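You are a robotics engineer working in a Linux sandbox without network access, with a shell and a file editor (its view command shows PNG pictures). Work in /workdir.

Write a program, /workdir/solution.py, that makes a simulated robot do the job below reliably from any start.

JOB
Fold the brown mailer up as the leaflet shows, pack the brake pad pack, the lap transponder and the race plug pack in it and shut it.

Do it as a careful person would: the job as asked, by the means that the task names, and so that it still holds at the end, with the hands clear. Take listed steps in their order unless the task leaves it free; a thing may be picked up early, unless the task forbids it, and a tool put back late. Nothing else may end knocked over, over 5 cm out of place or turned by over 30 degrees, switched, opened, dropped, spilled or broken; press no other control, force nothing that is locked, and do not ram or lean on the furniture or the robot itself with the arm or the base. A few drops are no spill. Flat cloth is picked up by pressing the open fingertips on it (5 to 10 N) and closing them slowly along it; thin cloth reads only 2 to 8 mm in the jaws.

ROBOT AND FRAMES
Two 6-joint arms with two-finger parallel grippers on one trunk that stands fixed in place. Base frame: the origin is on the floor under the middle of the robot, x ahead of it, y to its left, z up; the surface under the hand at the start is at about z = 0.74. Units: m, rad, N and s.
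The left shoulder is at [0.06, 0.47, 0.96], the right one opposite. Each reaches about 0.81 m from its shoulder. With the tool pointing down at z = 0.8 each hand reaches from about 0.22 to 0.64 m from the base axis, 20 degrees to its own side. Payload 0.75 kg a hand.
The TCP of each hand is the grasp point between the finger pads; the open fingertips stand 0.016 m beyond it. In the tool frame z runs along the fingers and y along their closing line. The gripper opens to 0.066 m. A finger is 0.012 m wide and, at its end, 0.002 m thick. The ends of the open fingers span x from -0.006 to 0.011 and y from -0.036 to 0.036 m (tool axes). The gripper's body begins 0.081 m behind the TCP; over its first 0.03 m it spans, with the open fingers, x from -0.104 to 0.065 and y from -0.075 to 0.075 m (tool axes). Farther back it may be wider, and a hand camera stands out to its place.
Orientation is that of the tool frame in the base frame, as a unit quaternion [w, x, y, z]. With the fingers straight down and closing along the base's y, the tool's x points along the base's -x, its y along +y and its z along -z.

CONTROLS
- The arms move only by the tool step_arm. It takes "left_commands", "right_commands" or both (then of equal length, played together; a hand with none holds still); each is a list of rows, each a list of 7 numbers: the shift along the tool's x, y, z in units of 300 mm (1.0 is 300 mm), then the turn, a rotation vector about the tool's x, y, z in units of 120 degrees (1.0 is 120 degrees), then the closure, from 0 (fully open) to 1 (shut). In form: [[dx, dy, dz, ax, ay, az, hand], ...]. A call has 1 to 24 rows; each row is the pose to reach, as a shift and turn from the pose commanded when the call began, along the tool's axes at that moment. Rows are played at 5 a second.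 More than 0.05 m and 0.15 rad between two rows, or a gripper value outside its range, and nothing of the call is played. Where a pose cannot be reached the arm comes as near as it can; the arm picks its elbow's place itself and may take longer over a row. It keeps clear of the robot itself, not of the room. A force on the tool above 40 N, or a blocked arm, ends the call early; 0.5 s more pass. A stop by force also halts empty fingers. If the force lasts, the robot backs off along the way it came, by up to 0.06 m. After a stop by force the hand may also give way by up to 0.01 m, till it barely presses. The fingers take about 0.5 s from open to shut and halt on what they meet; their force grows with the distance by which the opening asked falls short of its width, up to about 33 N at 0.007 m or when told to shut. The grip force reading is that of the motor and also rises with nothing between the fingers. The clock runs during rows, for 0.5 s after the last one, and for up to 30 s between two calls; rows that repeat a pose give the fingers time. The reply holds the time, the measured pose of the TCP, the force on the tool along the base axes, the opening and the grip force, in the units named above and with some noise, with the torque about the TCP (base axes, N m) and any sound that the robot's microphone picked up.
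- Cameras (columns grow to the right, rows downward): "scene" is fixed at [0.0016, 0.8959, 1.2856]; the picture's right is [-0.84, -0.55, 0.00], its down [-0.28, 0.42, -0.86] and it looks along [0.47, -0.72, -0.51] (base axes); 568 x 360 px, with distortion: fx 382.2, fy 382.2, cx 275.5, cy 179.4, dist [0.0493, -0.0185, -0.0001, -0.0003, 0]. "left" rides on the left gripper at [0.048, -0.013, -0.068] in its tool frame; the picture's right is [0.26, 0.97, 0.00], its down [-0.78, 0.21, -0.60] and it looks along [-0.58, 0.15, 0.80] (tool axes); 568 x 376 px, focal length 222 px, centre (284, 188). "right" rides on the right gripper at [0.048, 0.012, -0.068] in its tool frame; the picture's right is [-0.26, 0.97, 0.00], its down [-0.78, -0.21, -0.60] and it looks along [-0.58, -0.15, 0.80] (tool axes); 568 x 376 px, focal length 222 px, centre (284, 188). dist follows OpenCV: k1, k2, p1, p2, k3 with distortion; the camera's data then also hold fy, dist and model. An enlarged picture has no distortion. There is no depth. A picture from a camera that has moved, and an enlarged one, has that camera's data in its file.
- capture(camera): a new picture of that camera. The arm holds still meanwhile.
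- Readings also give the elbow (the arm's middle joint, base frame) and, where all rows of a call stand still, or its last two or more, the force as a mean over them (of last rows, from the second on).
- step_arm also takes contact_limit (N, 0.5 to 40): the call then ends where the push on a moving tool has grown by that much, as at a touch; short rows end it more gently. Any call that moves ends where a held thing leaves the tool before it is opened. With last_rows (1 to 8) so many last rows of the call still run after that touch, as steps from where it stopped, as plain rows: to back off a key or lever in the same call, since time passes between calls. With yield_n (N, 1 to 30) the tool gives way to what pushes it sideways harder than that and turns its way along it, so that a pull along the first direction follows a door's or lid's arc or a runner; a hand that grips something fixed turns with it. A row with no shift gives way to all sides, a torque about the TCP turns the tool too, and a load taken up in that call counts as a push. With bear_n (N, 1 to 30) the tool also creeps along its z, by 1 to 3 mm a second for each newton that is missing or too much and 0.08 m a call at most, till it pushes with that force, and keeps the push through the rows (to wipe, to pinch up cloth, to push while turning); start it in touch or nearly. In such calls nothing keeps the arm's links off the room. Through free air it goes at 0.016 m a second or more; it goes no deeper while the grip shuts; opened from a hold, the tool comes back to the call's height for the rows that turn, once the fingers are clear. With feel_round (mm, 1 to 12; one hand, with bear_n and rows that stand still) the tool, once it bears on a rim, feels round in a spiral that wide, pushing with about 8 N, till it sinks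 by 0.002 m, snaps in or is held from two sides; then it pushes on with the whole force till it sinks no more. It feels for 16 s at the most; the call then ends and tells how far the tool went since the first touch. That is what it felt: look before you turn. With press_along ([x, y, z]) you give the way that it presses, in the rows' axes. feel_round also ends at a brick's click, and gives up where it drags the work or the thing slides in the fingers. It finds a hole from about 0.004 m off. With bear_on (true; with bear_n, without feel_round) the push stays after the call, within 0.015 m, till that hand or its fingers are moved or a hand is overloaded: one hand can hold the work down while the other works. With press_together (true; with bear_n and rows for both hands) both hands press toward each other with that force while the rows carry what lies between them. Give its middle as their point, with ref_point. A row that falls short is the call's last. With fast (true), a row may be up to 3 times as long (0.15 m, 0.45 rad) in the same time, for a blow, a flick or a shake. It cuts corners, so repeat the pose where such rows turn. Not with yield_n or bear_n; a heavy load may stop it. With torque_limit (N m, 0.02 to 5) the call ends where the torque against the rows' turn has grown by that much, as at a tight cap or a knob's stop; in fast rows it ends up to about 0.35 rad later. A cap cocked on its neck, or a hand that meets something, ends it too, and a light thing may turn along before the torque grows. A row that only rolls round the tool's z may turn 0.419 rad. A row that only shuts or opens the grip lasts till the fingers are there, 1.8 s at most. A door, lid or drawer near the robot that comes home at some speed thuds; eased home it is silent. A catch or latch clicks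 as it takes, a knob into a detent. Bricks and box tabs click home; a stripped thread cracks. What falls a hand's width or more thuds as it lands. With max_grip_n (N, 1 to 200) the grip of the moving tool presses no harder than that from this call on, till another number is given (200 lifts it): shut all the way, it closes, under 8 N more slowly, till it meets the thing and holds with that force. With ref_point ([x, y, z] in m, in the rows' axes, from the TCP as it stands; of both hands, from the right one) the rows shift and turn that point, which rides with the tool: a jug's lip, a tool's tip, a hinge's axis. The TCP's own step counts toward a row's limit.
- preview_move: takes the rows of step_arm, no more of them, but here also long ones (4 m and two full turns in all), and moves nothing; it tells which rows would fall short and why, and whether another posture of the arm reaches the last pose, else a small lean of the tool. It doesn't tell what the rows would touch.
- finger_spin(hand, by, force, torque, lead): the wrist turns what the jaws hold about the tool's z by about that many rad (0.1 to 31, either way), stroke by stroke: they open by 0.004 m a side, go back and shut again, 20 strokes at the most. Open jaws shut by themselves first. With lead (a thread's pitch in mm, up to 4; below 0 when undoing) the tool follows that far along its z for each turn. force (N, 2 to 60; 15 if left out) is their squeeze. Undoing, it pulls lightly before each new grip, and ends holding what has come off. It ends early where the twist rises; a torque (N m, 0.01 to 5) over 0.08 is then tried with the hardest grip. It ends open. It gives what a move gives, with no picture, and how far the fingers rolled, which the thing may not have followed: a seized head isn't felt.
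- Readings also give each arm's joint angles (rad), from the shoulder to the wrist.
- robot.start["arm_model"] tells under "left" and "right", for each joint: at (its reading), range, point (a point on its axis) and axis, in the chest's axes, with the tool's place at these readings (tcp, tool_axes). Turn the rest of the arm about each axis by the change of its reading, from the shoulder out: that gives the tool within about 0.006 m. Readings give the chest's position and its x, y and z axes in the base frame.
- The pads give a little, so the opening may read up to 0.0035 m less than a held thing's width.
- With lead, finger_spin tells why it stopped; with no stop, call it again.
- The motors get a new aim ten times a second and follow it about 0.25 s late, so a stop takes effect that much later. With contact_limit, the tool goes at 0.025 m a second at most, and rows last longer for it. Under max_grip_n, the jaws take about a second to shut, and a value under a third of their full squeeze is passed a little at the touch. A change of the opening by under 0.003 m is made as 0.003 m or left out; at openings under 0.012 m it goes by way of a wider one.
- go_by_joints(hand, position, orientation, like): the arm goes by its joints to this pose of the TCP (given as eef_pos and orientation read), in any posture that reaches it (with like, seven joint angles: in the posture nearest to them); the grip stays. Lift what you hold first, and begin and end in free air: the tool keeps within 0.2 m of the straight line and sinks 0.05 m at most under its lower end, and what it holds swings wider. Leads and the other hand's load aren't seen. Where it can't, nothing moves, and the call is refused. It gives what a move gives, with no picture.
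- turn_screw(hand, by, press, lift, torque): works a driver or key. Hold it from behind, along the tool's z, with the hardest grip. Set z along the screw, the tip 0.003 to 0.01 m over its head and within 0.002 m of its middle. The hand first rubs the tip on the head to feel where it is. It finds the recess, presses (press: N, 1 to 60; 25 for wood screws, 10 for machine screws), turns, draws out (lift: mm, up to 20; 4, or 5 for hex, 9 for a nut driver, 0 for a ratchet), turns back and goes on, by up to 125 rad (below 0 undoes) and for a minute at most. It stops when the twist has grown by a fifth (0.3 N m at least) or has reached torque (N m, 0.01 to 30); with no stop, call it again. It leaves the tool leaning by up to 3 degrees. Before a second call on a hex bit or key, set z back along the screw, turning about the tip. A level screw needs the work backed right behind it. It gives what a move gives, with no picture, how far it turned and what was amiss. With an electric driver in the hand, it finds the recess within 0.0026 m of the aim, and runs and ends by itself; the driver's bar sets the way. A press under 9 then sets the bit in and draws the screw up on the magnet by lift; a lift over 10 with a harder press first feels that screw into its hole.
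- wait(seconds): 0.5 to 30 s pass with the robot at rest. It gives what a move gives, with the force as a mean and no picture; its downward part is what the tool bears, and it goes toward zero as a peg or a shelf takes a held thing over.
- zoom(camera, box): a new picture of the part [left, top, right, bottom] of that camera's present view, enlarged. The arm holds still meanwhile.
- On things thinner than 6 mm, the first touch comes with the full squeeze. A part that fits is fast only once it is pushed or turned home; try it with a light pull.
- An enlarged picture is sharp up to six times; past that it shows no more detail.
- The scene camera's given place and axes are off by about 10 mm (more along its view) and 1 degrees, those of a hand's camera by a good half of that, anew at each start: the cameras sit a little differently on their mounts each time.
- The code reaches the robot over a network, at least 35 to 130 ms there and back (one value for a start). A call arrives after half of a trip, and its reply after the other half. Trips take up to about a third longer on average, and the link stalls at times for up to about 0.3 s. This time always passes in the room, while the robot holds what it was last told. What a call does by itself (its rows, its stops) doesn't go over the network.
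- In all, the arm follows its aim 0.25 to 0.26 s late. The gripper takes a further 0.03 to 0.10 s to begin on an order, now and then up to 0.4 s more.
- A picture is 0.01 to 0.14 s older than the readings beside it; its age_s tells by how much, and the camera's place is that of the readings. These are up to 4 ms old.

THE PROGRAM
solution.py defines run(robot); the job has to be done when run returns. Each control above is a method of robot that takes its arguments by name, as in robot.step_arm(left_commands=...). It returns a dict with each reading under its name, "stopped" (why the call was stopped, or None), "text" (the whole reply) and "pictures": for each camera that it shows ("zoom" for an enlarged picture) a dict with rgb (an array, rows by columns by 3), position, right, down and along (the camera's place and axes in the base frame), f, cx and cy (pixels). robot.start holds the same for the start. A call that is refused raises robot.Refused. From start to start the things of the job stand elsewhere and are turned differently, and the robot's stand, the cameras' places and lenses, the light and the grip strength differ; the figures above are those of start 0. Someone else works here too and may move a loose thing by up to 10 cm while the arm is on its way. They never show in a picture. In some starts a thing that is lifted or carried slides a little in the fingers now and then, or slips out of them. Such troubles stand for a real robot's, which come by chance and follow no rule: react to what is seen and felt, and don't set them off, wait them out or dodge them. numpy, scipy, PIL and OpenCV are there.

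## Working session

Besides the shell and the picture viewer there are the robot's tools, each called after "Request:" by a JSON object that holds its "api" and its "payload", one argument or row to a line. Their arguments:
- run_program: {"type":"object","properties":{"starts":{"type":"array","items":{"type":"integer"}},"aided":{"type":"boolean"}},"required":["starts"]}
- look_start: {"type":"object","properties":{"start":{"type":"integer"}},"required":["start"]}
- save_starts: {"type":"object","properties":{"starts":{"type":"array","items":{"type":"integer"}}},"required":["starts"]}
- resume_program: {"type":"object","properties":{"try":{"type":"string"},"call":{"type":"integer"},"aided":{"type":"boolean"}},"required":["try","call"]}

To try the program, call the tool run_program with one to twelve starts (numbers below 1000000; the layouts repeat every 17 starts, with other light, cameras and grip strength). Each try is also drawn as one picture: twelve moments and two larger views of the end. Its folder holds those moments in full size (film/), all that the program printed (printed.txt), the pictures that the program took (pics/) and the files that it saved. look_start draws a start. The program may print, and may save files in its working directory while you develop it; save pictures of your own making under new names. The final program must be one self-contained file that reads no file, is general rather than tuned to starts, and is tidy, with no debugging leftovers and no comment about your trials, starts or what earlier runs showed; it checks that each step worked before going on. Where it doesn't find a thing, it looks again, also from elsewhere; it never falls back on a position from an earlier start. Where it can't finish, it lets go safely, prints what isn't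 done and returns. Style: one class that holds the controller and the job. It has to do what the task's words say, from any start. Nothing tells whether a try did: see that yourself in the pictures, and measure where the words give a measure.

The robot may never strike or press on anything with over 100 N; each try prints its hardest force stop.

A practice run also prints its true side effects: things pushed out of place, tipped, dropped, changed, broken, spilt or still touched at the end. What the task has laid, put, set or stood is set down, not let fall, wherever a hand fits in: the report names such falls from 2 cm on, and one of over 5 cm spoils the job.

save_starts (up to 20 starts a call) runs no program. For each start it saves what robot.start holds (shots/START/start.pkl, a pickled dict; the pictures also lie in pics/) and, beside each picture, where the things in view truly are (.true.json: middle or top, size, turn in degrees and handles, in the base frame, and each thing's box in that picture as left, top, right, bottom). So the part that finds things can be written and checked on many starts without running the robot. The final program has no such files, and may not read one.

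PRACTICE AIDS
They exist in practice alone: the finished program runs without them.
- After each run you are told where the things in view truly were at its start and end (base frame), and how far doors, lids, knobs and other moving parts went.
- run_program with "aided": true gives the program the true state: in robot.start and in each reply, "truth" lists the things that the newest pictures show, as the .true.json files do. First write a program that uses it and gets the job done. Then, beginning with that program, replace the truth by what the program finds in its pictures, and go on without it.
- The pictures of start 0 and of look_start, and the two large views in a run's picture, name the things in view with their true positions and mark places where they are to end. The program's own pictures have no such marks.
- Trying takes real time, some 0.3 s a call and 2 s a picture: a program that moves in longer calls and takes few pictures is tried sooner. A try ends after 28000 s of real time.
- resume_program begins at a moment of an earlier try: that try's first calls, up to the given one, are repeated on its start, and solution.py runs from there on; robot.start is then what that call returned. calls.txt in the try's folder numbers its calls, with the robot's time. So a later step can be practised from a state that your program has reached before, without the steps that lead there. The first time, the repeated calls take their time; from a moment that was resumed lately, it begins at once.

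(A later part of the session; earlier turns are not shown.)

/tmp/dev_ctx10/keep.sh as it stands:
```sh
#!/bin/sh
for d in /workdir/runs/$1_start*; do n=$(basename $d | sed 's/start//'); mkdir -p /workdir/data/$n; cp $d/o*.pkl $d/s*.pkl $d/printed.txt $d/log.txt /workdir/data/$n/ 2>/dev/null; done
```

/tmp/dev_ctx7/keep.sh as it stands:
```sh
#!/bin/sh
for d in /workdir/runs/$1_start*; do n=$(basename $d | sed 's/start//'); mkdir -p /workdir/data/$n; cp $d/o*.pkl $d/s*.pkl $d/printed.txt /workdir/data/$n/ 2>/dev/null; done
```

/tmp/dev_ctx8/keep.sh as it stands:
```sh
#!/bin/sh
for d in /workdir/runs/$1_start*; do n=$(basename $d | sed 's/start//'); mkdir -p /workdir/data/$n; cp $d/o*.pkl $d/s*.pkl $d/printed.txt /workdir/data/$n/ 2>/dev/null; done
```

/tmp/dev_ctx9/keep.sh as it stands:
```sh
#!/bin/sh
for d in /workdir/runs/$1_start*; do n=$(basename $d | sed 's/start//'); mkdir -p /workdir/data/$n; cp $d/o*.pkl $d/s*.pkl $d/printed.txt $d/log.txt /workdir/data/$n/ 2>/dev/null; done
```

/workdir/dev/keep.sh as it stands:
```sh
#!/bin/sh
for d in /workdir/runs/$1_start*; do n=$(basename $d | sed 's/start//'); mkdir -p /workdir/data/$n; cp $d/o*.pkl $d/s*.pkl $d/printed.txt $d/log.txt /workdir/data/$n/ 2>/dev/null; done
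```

Request:
{"api": "run_program", "payload": {
  "starts": [102,110,117,107,108,113,114,116],
  "aided": true
}}

```text
start 102: the program ran to its end; ended at 909 s after 501 calls; force stops 0; side effects: none; picture: runs/065_start102/film.png
truly, at the start (base frame, m): brown mailer middle [0.483, 0.195, 0.741], turned 33.0 degrees; brake pad pack middle [0.308, 0.513, 0.748], turned 66.0 degrees; brown mailer inside top [0.481, 0.198, 0.743], turned 33.0 degrees; lap transponder middle [0.477, -0.118, 0.749], turned -170.0 degrees; race plug pack middle [0.519, -0.265, 0.751], turned 111.0 degrees; brown mailer back wall middle [0.438, 0.265, 0.741], turned to -0.0 degrees (shut 90.0, open 0.0); brown mailer lid middle [0.394, 0.334, 0.741], turned to -0.0 degrees (shut 90.0, open 0.0); brown mailer left back ear middle [0.347, 0.205, 0.741], turned to 0.0 degrees (shut 90.0, open 0.0); brown mailer left lid wing middle [0.311, 0.281, 0.741], turned to 0.0 degrees (shut 90.0, open 0.0); brown mailer left outer wall middle [0.384, 0.131, 0.741], turned to -0.0 degrees (shut 90.0, open 0.0); brown mailer right back ear middle [0.53, 0.323, 0.741], turned to 0.0 degrees (shut 90.0, open 0.0); brown mailer tuck flap middle [0.351, 0.4, 0.741], turned to -0.0 degrees (shut 90.0, open 0.0); brown mailer right lid wing middle [0.476, 0.388, 0.741], turned to 0.0 degrees (shut 90.0, open 0.0); brown mailer left wall top middle [0.356, 0.113, 0.741], turned to 0.0 degrees (shut 90.0, open 0.0); brown mailer left inner wall middle [0.329, 0.096, 0.741], turned to 0.0 degrees (shut 90.0, open 0.0); brown mailer right outer wall middle [0.582, 0.259, 0.741], turned to -0.0 degrees (shut 90.0, open 0.0)
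truly, at the end (base frame, m): brown mailer middle [0.387, -0.005, 0.741], turned -88.0 degrees; brown mailer left wall top middle [0.383, 0.08, 0.801], turned to 81.8 degrees (shut 90.0, open 0.0); brown mailer right wall top middle [0.39, -0.09, 0.801], turned to 81.2 degrees (shut 90.0, open 0.0); brown mailer left outer wall middle [0.383, 0.083, 0.771], turned to 89.6 degrees (shut 90.0, open 0.0); brown mailer left inner wall middle [0.383, 0.076, 0.772], turned to 97.4 degrees (shut 90.0, open 0.0); brown mailer left lid wing middle [0.384, 0.071, 0.777], turned to 91.7 degrees (shut 90.0, open 0.0); brown mailer right outer wall middle [0.39, -0.094, 0.771], turned to 89.6 degrees (shut 90.0, open 0.0); brown mailer right lid wing middle [0.39, -0.082, 0.777], turned to 90.7 degrees (shut 90.0, open 0.0); brown mailer right inner wall middle [0.39, -0.086, 0.773], turned to 98.0 degrees (shut 90.0, open 0.0); brown mailer lid middle [0.387, -0.005, 0.798], turned to 91.2 degrees (shut 90.0, open 0.0); brown mailer front wall middle [0.332, -0.007, 0.771], turned to 89.3 degrees (shut 90.0, open 0.0); brown mailer tuck flap middle [0.335, -0.007, 0.77], turned to 88.3 degrees (shut 90.0, open 0.0); brown mailer back wall middle [0.44, -0.003, 0.771], turned to 91.0 degrees (shut 90.0, open 0.0)
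truly, parts that move: brown mailer back wall turns from 90 (shut) to 0 (open) degrees: -0 at the start, -0 to 148.4 on the way, 91 at the end; brown mailer lid turns from 90 (shut) to 0 (open) degrees: -0 at the start, -8.4 to 91.2 on the way, 91.2 at the end; brown mailer left back ear turns from 90 (shut) to 0 (open) degrees: 0 at the start, -28.1 to 160.6 on the way, 89.5 at the end; brown mailer left lid wing turns from 90 (shut) to 0 (open) degrees: 0 at the start, -0.5 to 155.4 on the way, 91.7 at the end; brown mailer left outer wall turns from 90 (shut) to 0 (open) degrees: -0 at the start, -0 to 90.5 on the way, 89.6 at the end; brown mailer right back ear turns from 90 (shut) to 0 (open) degrees: 0 at the start, -28.1 to 159.4 on the way, 89.5 at the end; brown mailer tuck flap turns from 90 (shut) to 0 (open) degrees: -0 at the start, -1.1 to 109.5 on the way, 88.3 at the end; brown mailer right lid wing turns from 90 (shut) to 0 (open) degrees: 0 at the start, 0 to 154 on the way, 90.7 at the end
The mailer is folded, packed and shut.

start 110: the program ran to its end; ended at 852 s after 474 calls; force stops 0; side effects: none; picture: runs/065_start110/film.png
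truly, at the start (base frame, m): brown mailer middle [0.371, -0.079, 0.741], turned -109.0 degrees; brake pad pack middle [0.504, 0.258, 0.748], turned -168.0 degrees; brown mailer inside top [0.374, -0.08, 0.743], turned -109.0 degrees; lap transponder middle [0.604, -0.308, 0.749], turned -151.0 degrees; race plug pack middle [0.42, -0.351, 0.751], turned 123.0 degrees; brown mailer left front ear middle [0.329, 0.051, 0.741], turned to -0.0 degrees (shut 90.0, open 0.0); brown mailer left outer wall middle [0.409, 0.033, 0.741], turned to -0.0 degrees (shut 90.0, open 0.0); brown mailer left wall top middle [0.42, 0.064, 0.741], turned to 0.0 degrees (shut 90.0, open 0.0); brown mailer front wall middle [0.292, -0.051, 0.741], turned to 0.0 degrees (shut 90.0, open 0.0); brown mailer left inner wall middle [0.431, 0.094, 0.741], turned to 0.0 degrees (shut 90.0, open 0.0); brown mailer left back ear middle [0.484, -0.003, 0.741], turned to 0.0 degrees (shut 90.0, open 0.0); brown mailer back wall middle [0.45, -0.106, 0.741], turned to -0.0 degrees (shut 90.0, open 0.0); brown mailer right back ear middle [0.412, -0.208, 0.741], turned to 0.0 degrees (shut 90.0, open 0.0); brown mailer right lid wing middle [0.495, -0.226, 0.741], turned to 0.0 degrees (shut 90.0, open 0.0); brown mailer right front ear middle [0.257, -0.154, 0.741], turned to -0.0 degrees (shut 90.0, open 0.0); brown mailer right outer wall middle [0.332, -0.19, 0.741], turned to -0.0 degrees (shut 90.0, open 0.0)
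truly, at the end (base frame, m): brown mailer middle [0.381, -0.007, 0.741], turned -89.0 degrees; brown mailer left wall top middle [0.38, 0.079, 0.801], turned to 81.1 degrees (shut 90.0, open 0.0); brown mailer right wall top middle [0.382, -0.092, 0.801], turned to 81.5 degrees (shut 90.0, open 0.0); brown mailer left outer wall middle [0.38, 0.082, 0.771], turned to 89.6 degrees (shut 90.0, open 0.0); brown mailer left inner wall middle [0.38, 0.075, 0.773], turned to 98.2 degrees (shut 90.0, open 0.0); brown mailer right outer wall middle [0.382, -0.095, 0.771], turned to 89.6 degrees (shut 90.0, open 0.0); brown mailer right lid wing middle [0.382, -0.083, 0.777], turned to 90.6 degrees (shut 90.0, open 0.0); brown mailer right inner wall middle [0.382, -0.088, 0.773], turned to 97.8 degrees (shut 90.0, open 0.0); brown mailer lid middle [0.381, -0.007, 0.798], turned to 91.2 degrees (shut 90.0, open 0.0); brown mailer front wall middle [0.326, -0.007, 0.771], turned to 89.2 degrees (shut 90.0, open 0.0); brown mailer tuck flap middle [0.329, -0.007, 0.77], turned to 88.3 degrees (shut 90.0, open 0.0); brown mailer back wall middle [0.434, -0.006, 0.771], turned to 91.2 degrees (shut 90.0, open 0.0)
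truly, parts that move: brown mailer left front ear turns from 90 (shut) to 0 (open) degrees: -0 at the start, -38.4 to 159.8 on the way, 89.9 at the end; brown mailer left outer wall turns from 90 (shut) to 0 (open) degrees: -0 at the start, -0 to 90.4 on the way, 89.6 at the end; brown mailer left wall top turns from 90 (shut) to 0 (open) degrees: 0 at the start, -0.4 to 98.1 on the way, 81.1 at the end; brown mailer front wall turns from 90 (shut) to 0 (open) degrees: 0 at the start, 0 to 149.4 on the way, 89.2 at the end; brown mailer left inner wall turns from 90 (shut) to 0 (open) degrees: 0 at the start, 0 to 106.4 on the way, 98.2 at the end; brown mailer left back ear turns from 90 (shut) to 0 (open) degrees: 0 at the start, -27.8 to 162.8 on the way, 90 at the end; brown mailer back wall turns from 90 (shut) to 0 (open) degrees: -0 at the start, -0 to 148.3 on the way, 91.2 at the end; brown mailer right back ear turns from 90 (shut) to 0 (open) degrees: 0 at the start, -27.8 to 159 on the way, 89.5 at the end
The mailer is folded, packed and shut.

start 117: the program ran to its end; ended at 876 s after 469 calls; force stops 0; side effects: none; picture: runs/065_start117/film.png
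truly, at the start (base frame, m): brown mailer middle [0.415, -0.14, 0.741], turned -20.0 degrees; brake pad pack middle [0.446, 0.355, 0.748], turned -161.0 degrees; brown mailer inside top [0.416, -0.136, 0.743], turned -20.0 degrees; lap transponder middle [0.511, -0.356, 0.749], turned -83.0 degrees; race plug pack middle [0.408, -0.334, 0.751], turned -162.0 degrees; brown mailer front wall middle [0.386, -0.218, 0.741], turned to 0.0 degrees (shut 90.0, open 0.0); brown mailer left lid wing middle [0.38, 0.05, 0.741], turned to 0.0 degrees (shut 90.0, open 0.0); brown mailer right front ear middle [0.489, -0.255, 0.741], turned to -0.0 degrees (shut 90.0, open 0.0); brown mailer left back ear middle [0.341, -0.025, 0.741], turned to 0.0 degrees (shut 90.0, open 0.0); brown mailer left front ear middle [0.285, -0.179, 0.741], turned to -0.0 degrees (shut 90.0, open 0.0); brown mailer lid middle [0.472, 0.015, 0.741], turned to -0.0 degrees (shut 90.0, open 0.0); brown mailer back wall middle [0.444, -0.061, 0.741], turned to -0.0 degrees (shut 90.0, open 0.0); brown mailer right outer wall middle [0.526, -0.181, 0.741], turned to -0.0 degrees (shut 90.0, open 0.0); brown mailer left outer wall middle [0.304, -0.099, 0.741], turned to -0.0 degrees (shut 90.0, open 0.0); brown mailer left wall top middle [0.273, -0.088, 0.741], turned to 0.0 degrees (shut 90.0, open 0.0); brown mailer left inner wall middle [0.243, -0.077, 0.741], turned to 0.0 degrees (shut 90.0, open 0.0)
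truly, at the end (base frame, m): brown mailer middle [0.386, 0.005, 0.741], turned -86.0 degrees; brown mailer left wall top middle [0.381, 0.09, 0.801], turned to 80.9 degrees (shut 90.0, open 0.0); brown mailer right wall top middle [0.392, -0.08, 0.801], turned to 79.1 degrees (shut 90.0, open 0.0); brown mailer left outer wall middle [0.38, 0.093, 0.771], turned to 89.6 degrees (shut 90.0, open 0.0); brown mailer right outer wall middle [0.392, -0.084, 0.771], turned to 89.6 degrees (shut 90.0, open 0.0); brown mailer left inner wall middle [0.381, 0.086, 0.773], turned to 98.4 degrees (shut 90.0, open 0.0); brown mailer left lid wing middle [0.382, 0.081, 0.777], turned to 91.4 degrees (shut 90.0, open 0.0); brown mailer right inner wall middle [0.391, -0.077, 0.773], turned to 100.1 degrees (shut 90.0, open 0.0); brown mailer lid middle [0.387, 0.005, 0.798], turned to 91.5 degrees (shut 90.0, open 0.0); brown mailer front wall middle [0.332, 0.001, 0.771], turned to 89.3 degrees (shut 90.0, open 0.0); brown mailer tuck flap middle [0.335, 0.001, 0.77], turned to 88.1 degrees (shut 90.0, open 0.0); brown mailer back wall middle [0.439, 0.008, 0.771], turned to 91.0 degrees (shut 90.0, open 0.0)
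truly, parts that move: brown mailer front wall turns from 90 (shut) to 0 (open) degrees: 0 at the start, 0 to 152 on the way, 89.3 at the end; brown mailer left lid wing turns from 90 (shut) to 0 (open) degrees: 0 at the start, -0.4 to 155.1 on the way, 91.4 at the end; brown mailer right front ear turns from 90 (shut) to 0 (open) degrees: -0 at the start, -48.7 to 158.8 on the way, 89.5 at the end; brown mailer left back ear turns from 90 (shut) to 0 (open) degrees: 0 at the start, -25.1 to 160.3 on the way, 89.6 at the end; brown mailer left front ear turns from 90 (shut) to 0 (open) degrees: -0 at the start, -48.7 to 160.5 on the way, 89.6 at the end; brown mailer lid turns from 90 (shut) to 0 (open) degrees: -0 at the start, -6.5 to 91.5 on the way, 91.5 at the end; brown mailer back wall turns from 90 (shut) to 0 (open) degrees: -0 at the start, -0 to 147 on the way, 91 at the end; brown mailer right outer wall turns from 90 (shut) to 0 (open) degrees: -0 at the start, -0.3 to 90.4 on the way, 89.6 at the end
The mailer is folded, packed and shut.

start 107: the program ran to its end; ended at 875 s after 480 calls; force stops 0; side effects: none; picture: runs/065_start107/film.png
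truly, at the start (base frame, m): brown mailer middle [0.361, 0.004, 0.741], turned -90.0 degrees; brake pad pack middle [0.497, 0.306, 0.748], turned 74.0 degrees; brown mailer inside top [0.365, 0.004, 0.743], turned -90.0 degrees; lap transponder middle [0.56, -0.348, 0.749], turned 84.0 degrees; race plug pack middle [0.412, -0.36, 0.751], turned 53.0 degrees; brown mailer right inner wall middle [0.36, -0.179, 0.741], turned to 0.0 degrees (shut 90.0, open 0.0); brown mailer right wall top middle [0.36, -0.147, 0.741], turned to 0.0 degrees (shut 90.0, open 0.0); brown mailer left outer wall middle [0.362, 0.122, 0.741], turned to -0.0 degrees (shut 90.0, open 0.0); brown mailer left wall top middle [0.363, 0.155, 0.741], turned to 0.0 degrees (shut 90.0, open 0.0); brown mailer right outer wall middle [0.361, -0.114, 0.741], turned to -0.0 degrees (shut 90.0, open 0.0); brown mailer left front ear middle [0.28, 0.113, 0.741], turned to -0.0 degrees (shut 90.0, open 0.0); brown mailer left inner wall middle [0.363, 0.187, 0.741], turned to 0.0 degrees (shut 90.0, open 0.0); brown mailer right back ear middle [0.443, -0.105, 0.741], turned to 0.0 degrees (shut 90.0, open 0.0); brown mailer right front ear middle [0.279, -0.104, 0.741], turned to -0.0 degrees (shut 90.0, open 0.0); brown mailer left back ear middle [0.444, 0.112, 0.741], turned to 0.0 degrees (shut 90.0, open 0.0); brown mailer front wall middle [0.278, 0.005, 0.741], turned to 0.0 degrees (shut 90.0, open 0.0)
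truly, at the end (base frame, m): brown mailer middle [0.281, 0.004, 0.741], turned -111.0 degrees; brake pad pack middle [0.305, 0.043, 0.751], turned -23.0 degrees; lap transponder middle [0.275, -0.042, 0.752], turned 165.0 degrees; brown mailer tuck flap middle [0.229, 0.025, 0.856], turned to 52.6 degrees (shut 90.0, open 0.0); brown mailer left lid wing middle [0.307, 0.078, 0.815], turned to 88.0 degrees (shut 90.0, open 0.0); brown mailer left wall top middle [0.312, 0.084, 0.8], turned to 93.7 degrees (shut 90.0, open 0.0); brown mailer lid middle [0.291, 0.001, 0.832], turned to 52.2 degrees (shut 90.0, open 0.0); brown mailer left outer wall middle [0.313, 0.087, 0.771], turned to 89.6 degrees (shut 90.0, open 0.0); brown mailer left inner wall middle [0.311, 0.08, 0.771], turned to 85.6 degrees (shut 90.0, open 0.0); brown mailer right lid wing middle [0.251, -0.066, 0.815], turned to 90.5 degrees (shut 90.0, open 0.0); brown mailer front wall middle [0.231, 0.024, 0.771], turned to 89.8 degrees (shut 90.0, open 0.0); brown mailer right wall top middle [0.25, -0.075, 0.801], turned to 80.8 degrees (shut 90.0, open 0.0); brown mailer right inner wall middle [0.252, -0.071, 0.773], turned to 98.4 degrees (shut 90.0, open 0.0); brown mailer right outer wall middle [0.249, -0.078, 0.771], turned to 89.6 degrees (shut 90.0, open 0.0); brown mailer back wall middle [0.331, -0.015, 0.771], turned to 91.3 degrees (shut 90.0, open 0.0)
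truly, parts that move: brown mailer right inner wall turns from 90 (shut) to 0 (open) degrees: 0 at the start, 0 to 106.8 on the way, 98.4 at the end; brown mailer right wall top turns from 90 (shut) to 0 (open) degrees: 0 at the start, -0.4 to 97.8 on the way, 80.8 at the end; brown mailer left outer wall turns from 90 (shut) to 0 (open) degrees: -0 at the start, -0 to 90.4 on the way, 89.6 at the end; brown mailer left wall top turns from 90 (shut) to 0 (open) degrees: 0 at the start, -0.4 to 97.5 on the way, 93.7 at the end; brown mailer right outer wall turns from 90 (shut) to 0 (open) degrees: -0 at the start, -0.1 to 90.4 on the way, 89.6 at the end; brown mailer left front ear turns from 90 (shut) to 0 (open) degrees: -0 at the start, -34.4 to 160.8 on the way, 89.5 at the end; brown mailer left inner wall turns from 90 (shut) to 0 (open) degrees: 0 at the start, 0 to 103.9 on the way, 85.6 at the end; brown mailer right back ear turns from 90 (shut) to 0 (open) degrees: 0 at the start, -27.8 to 158.4 on the way, 89.5 at the end
TROUBLE #348 time: 625.1 | stopped (right hand): the held thing left the tool; the commanded pose is now the measured one
SLIPPED lap transponder 348 [300.   7.  97.]
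AGAIN bend_lid right
AGAIN bend_lid right
TROUBLE #478 time: 869.5 | right hand out of reach, approached as far as the arm can: row 13 (row 13: the arm would meet the robot's body; short by 0.003 m and 0.017 rad)
Stopped: an arm fell short of its pose. Not done: shutting the lid.

start 108: the program ran to its end; ended at 839 s after 459 calls; force stops 0; side effects: none; picture: runs/065_start108/film.png
truly, at the start (base frame, m): brown mailer middle [0.357, -0.155, 0.741], turned -86.0 degrees; brake pad pack middle [0.359, 0.323, 0.748], turned 158.0 degrees; brown mailer inside top [0.361, -0.155, 0.743], turned -86.0 degrees; lap transponder middle [0.557, -0.371, 0.749], turned 133.0 degrees; race plug pack middle [0.671, -0.309, 0.751], turned 116.0 degrees; brown mailer right wall top middle [0.366, -0.306, 0.741], turned to 0.0 degrees (shut 90.0, open 0.0); brown mailer right outer wall middle [0.364, -0.273, 0.741], turned to -0.0 degrees (shut 90.0, open 0.0); brown mailer right inner wall middle [0.368, -0.338, 0.741], turned to 0.0 degrees (shut 90.0, open 0.0); brown mailer right front ear middle [0.282, -0.269, 0.741], turned to -0.0 degrees (shut 90.0, open 0.0); brown mailer right back ear middle [0.446, -0.259, 0.741], turned to 0.0 degrees (shut 90.0, open 0.0); brown mailer front wall middle [0.274, -0.161, 0.741], turned to -0.0 degrees (shut 90.0, open 0.0); brown mailer back wall middle [0.44, -0.15, 0.741], turned to -0.0 degrees (shut 90.0, open 0.0); brown mailer left inner wall middle [0.345, 0.027, 0.741], turned to 0.0 degrees (shut 90.0, open 0.0); brown mailer left wall top middle [0.347, -0.005, 0.741], turned to 0.0 degrees (shut 90.0, open 0.0); brown mailer right lid wing middle [0.529, -0.243, 0.741], turned to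 0.0 degrees (shut 90.0, open 0.0); brown mailer left front ear middle [0.268, -0.052, 0.741], turned to -0.0 degrees (shut 90.0, open 0.0)
truly, at the end (base frame, m): brown mailer middle [0.374, 0.002, 0.741], turned -89.0 degrees; brown mailer left wall top middle [0.373, 0.087, 0.801], turned to 82.9 degrees (shut 90.0, open 0.0); brown mailer right wall top middle [0.375, -0.083, 0.801], turned to 80.9 degrees (shut 90.0, open 0.0); brown mailer left front ear middle [0.342, 0.087, 0.77], turned to 89.5 degrees (shut 90.0, open 0.0); brown mailer left outer wall middle [0.373, 0.091, 0.771], turned to 89.6 degrees (shut 90.0, open 0.0); brown mailer left lid wing middle [0.374, 0.079, 0.777], turned to 90.4 degrees (shut 90.0, open 0.0); brown mailer left inner wall middle [0.373, 0.084, 0.772], turned to 96.3 degrees (shut 90.0, open 0.0); brown mailer right outer wall middle [0.375, -0.086, 0.771], turned to 89.6 degrees (shut 90.0, open 0.0); brown mailer right lid wing middle [0.376, -0.075, 0.777], turned to 89.4 degrees (shut 90.0, open 0.0); brown mailer right inner wall middle [0.375, -0.079, 0.773], turned to 98.3 degrees (shut 90.0, open 0.0); brown mailer lid middle [0.375, 0.002, 0.798], turned to 91.2 degrees (shut 90.0, open 0.0); brown mailer front wall middle [0.32, 0.001, 0.771], turned to 89.3 degrees (shut 90.0, open 0.0); brown mailer tuck flap middle [0.323, 0.002, 0.77], turned to 88.3 degrees (shut 90.0, open 0.0); brown mailer back wall middle [0.428, 0.003, 0.771], turned to 91.1 degrees (shut 90.0, open 0.0)
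truly, parts that move: brown mailer right wall top turns from 90 (shut) to 0 (open) degrees: 0 at the start, -0.5 to 97.2 on the way, 80.9 at the end; brown mailer right outer wall turns from 90 (shut) to 0 (open) degrees: -0 at the start, -0 to 90.4 on the way, 89.6 at the end; brown mailer right inner wall turns from 90 (shut) to 0 (open) degrees: 0 at the start, 0 to 103.7 on the way, 98.3 at the end; brown mailer right front ear turns from 90 (shut) to 0 (open) degrees: -0 at the start, -33 to 159 on the way, 89.5 at the end; brown mailer right back ear turns from 90 (shut) to 0 (open) degrees: 0 at the start, -27.9 to 159.3 on the way, 89.5 at the end; brown mailer front wall turns from 90 (shut) to 0 (open) degrees: -0 at the start, -0 to 148.2 on the way, 89.3 at the end; brown mailer back wall turns from 90 (shut) to 0 (open) degrees: -0 at the start, -0 to 148.3 on the way, 91.1 at the end; brown mailer left inner wall turns from 90 (shut) to 0 (open) degrees: 0 at the start, 0 to 103.8 on the way, 96.3 at the end
The mailer is folded, packed and shut.

start 113: the program ran to its end; ended at 858 s after 477 calls; force stops 0; side effects: none; picture: runs/065_start113/film.png
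truly, at the start (base frame, m): brown mailer middle [0.362, 0.023, 0.741], turned -63.0 degrees; brake pad pack middle [0.442, 0.347, 0.748], turned -152.0 degrees; brown mailer inside top [0.366, 0.025, 0.743], turned -63.0 degrees; lap transponder middle [0.511, -0.215, 0.749], turned -81.0 degrees; race plug pack middle [0.331, -0.394, 0.751], turned -152.0 degrees; brown mailer right front ear middle [0.338, -0.111, 0.741], turned to -0.0 degrees (shut 90.0, open 0.0); brown mailer right inner wall middle [0.445, -0.14, 0.741], turned to 0.0 degrees (shut 90.0, open 0.0); brown mailer right wall top middle [0.431, -0.111, 0.741], turned to 0.0 degrees (shut 90.0, open 0.0); brown mailer right outer wall middle [0.416, -0.082, 0.741], turned to -0.0 degrees (shut 90.0, open 0.0); brown mailer left front ear middle [0.24, 0.083, 0.741], turned to -0.0 degrees (shut 90.0, open 0.0); brown mailer left outer wall middle [0.309, 0.128, 0.741], turned to -0.0 degrees (shut 90.0, open 0.0); brown mailer left wall top middle [0.294, 0.158, 0.741], turned to 0.0 degrees (shut 90.0, open 0.0); brown mailer front wall middle [0.288, -0.015, 0.741], turned to 0.0 degrees (shut 90.0, open 0.0); brown mailer left inner wall middle [0.279, 0.186, 0.741], turned to 0.0 degrees (shut 90.0, open 0.0); brown mailer left back ear middle [0.386, 0.157, 0.741], turned to 0.0 degrees (shut 90.0, open 0.0); brown mailer right back ear middle [0.485, -0.036, 0.741], turned to 0.0 degrees (shut 90.0, open 0.0)
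truly, at the end (base frame, m): brown mailer middle [0.378, -0.003, 0.741], turned -88.0 degrees; brown mailer left wall top middle [0.375, 0.082, 0.801], turned to 81.7 degrees (shut 90.0, open 0.0); brown mailer right wall top middle [0.381, -0.088, 0.801], turned to 81.2 degrees (shut 90.0, open 0.0); brown mailer left outer wall middle [0.375, 0.085, 0.771], turned to 89.6 degrees (shut 90.0, open 0.0); brown mailer left inner wall middle [0.375, 0.078, 0.772], turned to 97.5 degrees (shut 90.0, open 0.0); brown mailer right outer wall middle [0.381, -0.091, 0.771], turned to 89.6 degrees (shut 90.0, open 0.0); brown mailer right inner wall middle [0.381, -0.084, 0.773], turned to 98.0 degrees (shut 90.0, open 0.0); brown mailer right lid wing middle [0.382, -0.08, 0.777], turned to 91.1 degrees (shut 90.0, open 0.0); brown mailer lid middle [0.378, -0.003, 0.798], turned to 91.3 degrees (shut 90.0, open 0.0); brown mailer front wall middle [0.324, -0.005, 0.771], turned to 89.3 degrees (shut 90.0, open 0.0); brown mailer tuck flap middle [0.327, -0.005, 0.77], turned to 88.3 degrees (shut 90.0, open 0.0); brown mailer back wall middle [0.431, -0.001, 0.771], turned to 91.1 degrees (shut 90.0, open 0.0)
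truly, parts that move: brown mailer right front ear turns from 90 (shut) to 0 (open) degrees: -0 at the start, -34.2 to 158.6 on the way, 89.5 at the end; brown mailer right inner wall turns from 90 (shut) to 0 (open) degrees: 0 at the start, 0 to 106.6 on the way, 98 at the end; brown mailer right wall top turns from 90 (shut) to 0 (open) degrees: 0 at the start, -0.4 to 98.7 on the way, 81.2 at the end; brown mailer right outer wall turns from 90 (shut) to 0 (open) degrees: -0 at the start, -0 to 90.5 on the way, 89.6 at the end; brown mailer left front ear turns from 90 (shut) to 0 (open) degrees: -0 at the start, -34.2 to 161.8 on the way, 89.9 at the end; brown mailer left outer wall turns from 90 (shut) to 0 (open) degrees: -0 at the start, -0 to 90.4 on the way, 89.6 at the end; brown mailer left wall top turns from 90 (shut) to 0 (open) degrees: 0 at the start, -0.5 to 98.9 on the way, 81.7 at the end; brown mailer front wall turns from 90 (shut) to 0 (open) degrees: 0 at the start, -0.1 to 148.4 on the way, 89.3 at the end
The mailer is folded, packed and shut.

start 114: the program ran to its end; ended at 835 s after 472 calls; force stops 0; side effects: none; picture: runs/065_start114/film.png
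truly, at the start (base frame, m): brown mailer middle [0.344, 0.044, 0.741], turned -107.0 degrees; brake pad pack middle [0.38, 0.339, 0.748], turned 122.0 degrees; brown mailer inside top [0.348, 0.043, 0.743], turned -107.0 degrees; lap transponder middle [0.403, -0.258, 0.749], turned 148.0 degrees; race plug pack middle [0.564, -0.339, 0.751], turned -107.0 degrees; brown mailer left front ear middle [0.298, 0.172, 0.741], turned to -0.0 degrees (shut 90.0, open 0.0); brown mailer left outer wall middle [0.379, 0.157, 0.741], turned to -0.0 degrees (shut 90.0, open 0.0); brown mailer front wall middle [0.265, 0.069, 0.741], turned to 0.0 degrees (shut 90.0, open 0.0); brown mailer left wall top middle [0.389, 0.189, 0.741], turned to 0.0 degrees (shut 90.0, open 0.0); brown mailer left inner wall middle [0.398, 0.219, 0.741], turned to 0.0 degrees (shut 90.0, open 0.0); brown mailer left back ear middle [0.455, 0.124, 0.741], turned to 0.0 degrees (shut 90.0, open 0.0); brown mailer right inner wall middle [0.29, -0.131, 0.741], turned to 0.0 degrees (shut 90.0, open 0.0); brown mailer back wall middle [0.424, 0.02, 0.741], turned to -0.0 degrees (shut 90.0, open 0.0); brown mailer right wall top middle [0.3, -0.1, 0.741], turned to 0.0 degrees (shut 90.0, open 0.0); brown mailer right back ear middle [0.391, -0.084, 0.741], turned to 0.0 degrees (shut 90.0, open 0.0); brown mailer right outer wall middle [0.309, -0.068, 0.741], turned to -0.0 degrees (shut 90.0, open 0.0)
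truly, at the end (base frame, m): brown mailer middle [0.373, 0.001, 0.741], turned -87.0 degrees; brown mailer left wall top middle [0.369, 0.086, 0.801], turned to 80.6 degrees (shut 90.0, open 0.0); brown mailer right wall top middle [0.377, -0.084, 0.801], turned to 80.7 degrees (shut 90.0, open 0.0); brown mailer left outer wall middle [0.369, 0.089, 0.771], turned to 89.6 degrees (shut 90.0, open 0.0); brown mailer left lid wing middle [0.37, 0.078, 0.778], turned to 89.1 degrees (shut 90.0, open 0.0); brown mailer left inner wall middle [0.369, 0.082, 0.773], turned to 98.6 degrees (shut 90.0, open 0.0); brown mailer right outer wall middle [0.378, -0.088, 0.771], turned to 89.6 degrees (shut 90.0, open 0.0); brown mailer right lid wing middle [0.377, -0.076, 0.778], turned to 88.9 degrees (shut 90.0, open 0.0); brown mailer right inner wall middle [0.377, -0.08, 0.773], turned to 98.5 degrees (shut 90.0, open 0.0); brown mailer lid middle [0.374, 0.001, 0.799], turned to 90.2 degrees (shut 90.0, open 0.0); brown mailer tuck flap middle [0.322, -0.002, 0.772], turned to 89.4 degrees (shut 90.0, open 0.0); brown mailer front wall middle [0.319, -0.002, 0.771], turned to 89.3 degrees (shut 90.0, open 0.0); brown mailer back wall middle [0.427, 0.003, 0.771], turned to 91.1 degrees (shut 90.0, open 0.0)
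truly, parts that move: brown mailer left front ear turns from 90 (shut) to 0 (open) degrees: -0 at the start, -27.9 to 159.2 on the way, 89.5 at the end; brown mailer left outer wall turns from 90 (shut) to 0 (open) degrees: -0 at the start, -0 to 90.4 on the way, 89.6 at the end; brown mailer front wall turns from 90 (shut) to 0 (open) degrees: 0 at the start, 0 to 146.9 on the way, 89.3 at the end; brown mailer left wall top turns from 90 (shut) to 0 (open) degrees: 0 at the start, -0.4 to 98.4 on the way, 80.6 at the end; brown mailer left inner wall turns from 90 (shut) to 0 (open) degrees: 0 at the start, 0 to 100 on the way, 98.6 at the end; brown mailer left back ear turns from 90 (shut) to 0 (open) degrees: 0 at the start, -28.2 to 160.6 on the way, 89.5 at the end; brown mailer right inner wall turns from 90 (shut) to 0 (open) degrees: 0 at the start, 0 to 100.1 on the way, 98.5 at the end; brown mailer back wall turns from 90 (shut) to 0 (open) degrees: -0 at the start, -0 to 148.4 on the way, 91.1 at the end
The mailer is folded, packed and shut.

start 116: the program ran to its end; ended at 895 s after 497 calls; force stops 0; side effects: none; picture: runs/065_start116/film.png
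truly, at the start (base frame, m): brown mailer middle [0.359, 0.071, 0.741], turned -78.0 degrees; brake pad pack middle [0.332, 0.324, 0.748], turned 167.0 degrees; brown mailer inside top [0.363, 0.072, 0.743], turned -78.0 degrees; lap transponder middle [0.446, -0.355, 0.749], turned 59.0 degrees; race plug pack middle [0.297, -0.264, 0.751], turned 153.0 degrees; brown mailer right inner wall middle [0.397, -0.108, 0.741], turned to 0.0 degrees (shut 90.0, open 0.0); brown mailer right wall top middle [0.39, -0.076, 0.741], turned to 0.0 degrees (shut 90.0, open 0.0); brown mailer left outer wall middle [0.334, 0.187, 0.741], turned to -0.0 degrees (shut 90.0, open 0.0); brown mailer left front ear middle [0.256, 0.161, 0.741], turned to -0.0 degrees (shut 90.0, open 0.0); brown mailer left wall top middle [0.327, 0.219, 0.741], turned to 0.0 degrees (shut 90.0, open 0.0); brown mailer right outer wall middle [0.383, -0.044, 0.741], turned to -0.0 degrees (shut 90.0, open 0.0); brown mailer front wall middle [0.277, 0.054, 0.741], turned to 0.0 degrees (shut 90.0, open 0.0); brown mailer left inner wall middle [0.321, 0.251, 0.741], turned to 0.0 degrees (shut 90.0, open 0.0); brown mailer left back ear middle [0.417, 0.195, 0.741], turned to 0.0 degrees (shut 90.0, open 0.0); brown mailer right front ear middle [0.301, -0.052, 0.741], turned to -0.0 degrees (shut 90.0, open 0.0); brown mailer back wall middle [0.441, 0.089, 0.741], turned to -0.0 degrees (shut 90.0, open 0.0)
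truly, at the end (base frame, m): brown mailer middle [0.375, 0.001, 0.741], turned -89.0 degrees; brown mailer left wall top middle [0.373, 0.086, 0.801], turned to 80.4 degrees (shut 90.0, open 0.0); brown mailer right wall top middle [0.377, -0.084, 0.801], turned to 79.9 degrees (shut 90.0, open 0.0); brown mailer left outer wall middle [0.373, 0.089, 0.771], turned to 89.6 degrees (shut 90.0, open 0.0); brown mailer right front ear middle [0.347, -0.085, 0.77], turned to 89.5 degrees (shut 90.0, open 0.0); brown mailer left lid wing middle [0.374, 0.078, 0.777], turned to 89.2 degrees (shut 90.0, open 0.0); brown mailer left inner wall middle [0.373, 0.082, 0.773], turned to 98.8 degrees (shut 90.0, open 0.0); brown mailer right outer wall middle [0.377, -0.088, 0.771], turned to 89.6 degrees (shut 90.0, open 0.0); brown mailer right lid wing middle [0.378, -0.076, 0.777], turned to 90.2 degrees (shut 90.0, open 0.0); brown mailer right inner wall middle [0.377, -0.08, 0.773], turned to 99.3 degrees (shut 90.0, open 0.0); brown mailer lid middle [0.376, 0.001, 0.798], turned to 91.5 degrees (shut 90.0, open 0.0); brown mailer front wall middle [0.321, 0.0, 0.771], turned to 89.4 degrees (shut 90.0, open 0.0); brown mailer tuck flap middle [0.324, 0.0, 0.77], turned to 88.1 degrees (shut 90.0, open 0.0); brown mailer back wall middle [0.429, 0.002, 0.771], turned to 91.0 degrees (shut 90.0, open 0.0)
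truly, parts that move: brown mailer right inner wall turns from 90 (shut) to 0 (open) degrees: 0 at the start, 0 to 100.7 on the way, 99.3 at the end; brown mailer right wall top turns from 90 (shut) to 0 (open) degrees: 0 at the start, -0.4 to 98 on the way, 79.9 at the end; brown mailer left outer wall turns from 90 (shut) to 0 (open) degrees: -0 at the start, -0 to 90.4 on the way, 89.6 at the end; brown mailer left front ear turns from 90 (shut) to 0 (open) degrees: -0 at the start, -29.6 to 158.7 on the way, 89.5 at the end; brown mailer left wall top turns from 90 (shut) to 0 (open) degrees: 0 at the start, -0.4 to 98.7 on the way, 80.4 at the end; brown mailer right outer wall turns from 90 (shut) to 0 (open) degrees: -0 at the start, -0.2 to 90.5 on the way, 89.6 at the end; brown mailer front wall turns from 90 (shut) to 0 (open) degrees: 0 at the start, 0 to 147.4 on the way, 89.4 at the end; brown mailer left inner wall turns from 90 (shut) to 0 (open) degrees: 0 at the start, 0 to 100.3 on the way, 98.8 at the end
The mailer is folded, packed and shut.
```

```bash
cd /workdir && sh dev/keep.sh 065; ls data | tail -9; grep -n "" data/065_start107/log.txt 2>/dev/null | sed -n 40,140p | cut -c1-220 || ls data/065*
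```

```text
063_118
065_102
065_107
065_108
065_110
065_113
065_114
065_116
065_117
```

```bash
cd /workdir && grep -n "" data/065_107/log.txt | sed -n 45,140p | cut -c1-220
```

```text
45:[obs t=418 #236] q0.90 moved [-0. -0.  0.] RO=21 RI=14 | l [-30.   0.   3.]/[ 1.3  3.4 -1.5] r [210.  -7.  44.]/[-1.2 -1.2  0.7]
46:[over t=432 #239] l [-30.   0.   3.]/[ 1.2  3.3 -1.6] r [49. -6. 72.]/[-0.5 -0.3  1.8]
47:[obs t=439 #245] q0.90 moved [ 0.  0. -0.] RT=63(50) RI=24(38) | r [50. -7. 71.]/[ 0.1 -0.8  0.3]
48:[eased t=452 #248] r [76. -5. 27.]/[ 1.   0.9 -1. ]
49:   pinch #249 r [85.8 -5.  29. ]/[0.3 1.  1. ] g8.5 F[-5.  4. -4.]
50:   rocked #250 r [81.8 -8.6 30.4]/[-3.7 -2.6  2.4] g11.0 F[10. -6.  8.] heard
51:   sounds 0 ['click', 'click']
52:[obs t=463 #256] q0.95 moved [ 2.  2. -2.] RFE=97(90) RBE=97 RO=90 | 
53:[obs t=471 #261] q0.93 moved [1. 0. 0.]  | r [32. -2.  4.]/[ 0.3  1.1 -0.8]
54:[raised t=492 #269] l [-153.  -17.   48.]/[ 7.5 -9.3 -5.2] r [31. -3.  4.]/[-0.4  1.1 -1.1]
55:[obs t=496 #275] q0.97 moved [-0.  1.  0.] LT=1(8) LI=12(5) | l [-189.   -8.   46.]/[-0.1 -0.2 -0.1] r [31. -3.  4.]/[-0.6  1.3 -1. ]
56:   end height 16.1
57:[under t=500 #276] l [-177.   -8.   26.]/[ 2.8 -1.8  1.1] r [32. -3.  4.]/[-0.6  1.3 -1. ]
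58:[48 t=506 #278] l [-121.   -6.  111.]/[ 1.5 -0.4 -0.9] r [32. -3.  4.]/[-0.6  1.3 -1. ]
59:[obs t=510 #283] q0.95 moved [0. 0. 0.] LO=23 LT=3(8) LI=11(5) | l [-212.   -9.   42.]/[-0.6 -3.2 -1.6] r [32. -3.  4.]/[-0.7  1.3 -0.9]
60:[over t=523 #286] l [-49.  -7.  70.]/[ 1.2 -0.5 -0.6] r [32. -3.  4.]/[-0.7  1.3 -0.9]
61:[obs t=530 #292] q0.81 moved [-0.  0. -0.] LT=65(72) LI=24(15) | l [-50.  -7.  69.]/[ 0.4 -1.4 -1.8]
62:[eased t=542 #295] l [-75.  -7.  25.]/[ 0.5 -0.6 -2.9]
63:   pinch #296 l [-83.5  -5.6  27.4]/[ 2.   0.4 -0.6] g8.3 F[ 8.  6. -4.]
64:   rocked #297 l [-81.7  -7.2  30.4]/[ 3.8 -1.2  2.4] g10.8 F[-10.  -6.   9.] heard
65:   sounds 0 ['click', 'click']
66:[obs t=554 #303] q0.94 moved [ 3. -3.  1.] LFE=97(90) LO=90 | 
67:[obs t=569 #310] q0.94 moved [7. 0. 0.]  | 
68:pick brake pad pack left 0.89 [-0.002 -0.002 -0.011]
69:   lifted #317 l [-307.   122.2   24.3]/[-1.6 -1.5 -3.2] g49.3 F[ 6. 10. -9.]
70:   in hand 0.86 [0.004 0.001 1.584]
71:   down #325 l [-35.    4.1  19.3]/[3.5 2.4 3.7] g49.3 F[-8. -4.  4.]
72:    packed brake [-37.   5.  11.] 88 t0;
73:   locate brake pad pack 0.81 [ 0.379  0.037 -0.017]
74:[obs t=604 #336] q0.94 moved [-2. -4. -2.]  | 
75:pick lap transponder right 0.89 [0.002 0.001 0.029]
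76:   lifted #346 r [336.2 196.8  23.9]/[-0.  -2.5 -4.6] g41.6 F[-1. -0. -8.]
77:TROUBLE #348 time: 625.1 | stopped (right hand): the held thing left the tool; the commanded pose is now the measured one
78:SLIPPED lap transponder 348 [300.   7.  97.]
79:   locate lap transponder 0.91 [ 0.375 -0.301  2.091]
80:pick lap transponder right 0.89 [ 0.     0.    -0.015]
81:   lifted #364 r [297.4  10.3  27.6]/[ 0.1  0.6 -0.9] g41.6 F[ 1. -0. -8.]
82:   in hand 0.76 [ 0.    -0.     1.525]
83:   down #372 r [41.5  4.4 15.9]/[-0.8  0.9  0.4] g41.6 F[13. -6.  3.]
84:    packed brake [-41.   4.  11.] 89 t0; lap t [44.  4. 12.] 270 t0;
85:   locate lap transponder 0.74 [ 0.376 -0.047 -0.005]
86:[obs t=672 #383] q0.93 moved [-0. -0. -0.]  | 
87:pick race plug pack right 0.92 [ 0.001 -0.     0.001]
88:   lifted #392 r [354.2  54.5  30.9]/[ 0.9  0.4 -1.6] g23.0 F[-0. -1. -9.]
89:   in hand 0.66 [ 0.012 -0.002  1.522]
90:   down #400 r [ 2.2 -5.4 16.3]/[-1.8  0.8  2. ] g23.0 F[10. -5.  3.]
91:    packed brake [-42.   5.  11.] 90 t0; lap t [45.  5. 12.] 272 t0; race  [ 3. -2. 14.] 90 t0;
92:   locate race plug pack 0.77 [ 0.371 -0.005 -0.024]
93:[obs t=712 #411] q0.93 moved [0. 0. 0.]  | 
94:[obs t=744 #423] q0.89 moved [6. 0. 1.] lid=6 LW=46 RW=50 | 
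95:[wings over t=763 #427] l [-52.  50. 124.]/[-5.5  5.1  1.6] r [ 49.  50. 124.]/[2.7 5.2 1.7]
96:[obs t=770 #433] q0.93 moved [ 2. -2.  1.] lid=4 LW=85 RW=94(91) | 
97:[obs t=779 #438] q0.88 moved [ 0.  0. -0.] lid=4 tuck=-2(0) | l [-89. -23.  60.]/[-1.7 -1.3 -4.2]
98:[105 t=795 #442] l [-89. -24.  60.]/[-2.2 -0.8 -4.3]
99:[obs t=800 #448] q0.93 moved [1. 0. 1.] lid=-2(1) tuck=57 | l [-89. -24.  60.]/[-2.3 -1.  -4.3]
100:[lid 62 t=815 #452] l [-100.  -30.   39.]/[-13.1  -7.3 -24.8] r [ 13. -29. 101.]/[ 0.8 -0.6 -1.6]
101:[obs t=819 #457] q0.96 moved [-70.   3. -15.] lid=13 tuck=54 | l [-101.  -34.   37.]/[-14.2 -10.9 -26.7]
102:AGAIN bend_lid right
103:[lid 62 t=831 #460] l [-104.   11.   38.]/[-11.4 -13.1 -26.3] r [ 13. -18. 106.]/[1.3 6.4 0.6]
104:[obs t=835 #465] q0.89 moved [-47.  17. -10.] lid=13 tuck=56 | l [-102.   11.   38.]/[ -9.8 -13.  -26. ]
105:AGAIN bend_lid right
106:[lid 62 t=846 #468] l [-110.   44.   37.]/[-10.5 -14.  -26.7] r [ 12. -26. 106.]/[ 0.2 -1.5 -0.2]
107:[obs t=850 #473] q0.96 moved [-5.  6.  3.] lid=33 tuck=49 | l [-109.   44.   38.]/[-10.2 -13.5 -26.4]
108:[62 t=862 #476] l [-97.  53.  37.]/[ -5.6 -16.9 -26.8] r [  3. -26.  95.]/[0.  2.3 7.4]
109:TROUBLE #478 time: 869.5 | right hand out of reach, approached as far as the arm can: row 13 (row 13: the arm would meet the robot's body; short by 0.003 m and 0.017 rad)
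110:Traceback (most recent call last):
111:  File "solution.py", line 1996, in work
112:    step()
113:    ~~~~^^
114:  File "solution.py", line 1928, in shut
115:    self.until(self.is_shut, self.tuck_in, hand)
116:    ~~~~~~~~~~^^^^^^^^^^^^^^^^^^^^^^^^^^^^^^^^^^
117:  File "solution.py", line 1103, in until
118:    step(*arguments)
119:    ~~~~^^^^^^^^^^^^
120:  File "solution.py", line 1915, in tuck_in
121:    self.braced(hand, self.roof(hand, stops[5:]), 22)
122:    ~~~~~~~~~~~^^^^^^^^^^^^^^^^^^^^^^^^^^^^^^^^^^^^^^
123:  File "solution.py", line 1190, in braced
124:    self.play(**{hand: rows, other: brace})
125:    ~~~~~~~~~^^^^^^^^^^^^^^^^^^^^^^^^^^^^^^
126:  File "solution.py", line 443, in play
127:    halt = self.send(steps[first:first + size], squeeze)
128:  File "solution.py", line 488, in send
129:    raise Stuck("an arm fell short of its pose")
130:<run_path>.Stuck: an arm fell short of its pose
131:
132:Stopped: an arm fell short of its pose. Not done: shutting the lid.
```

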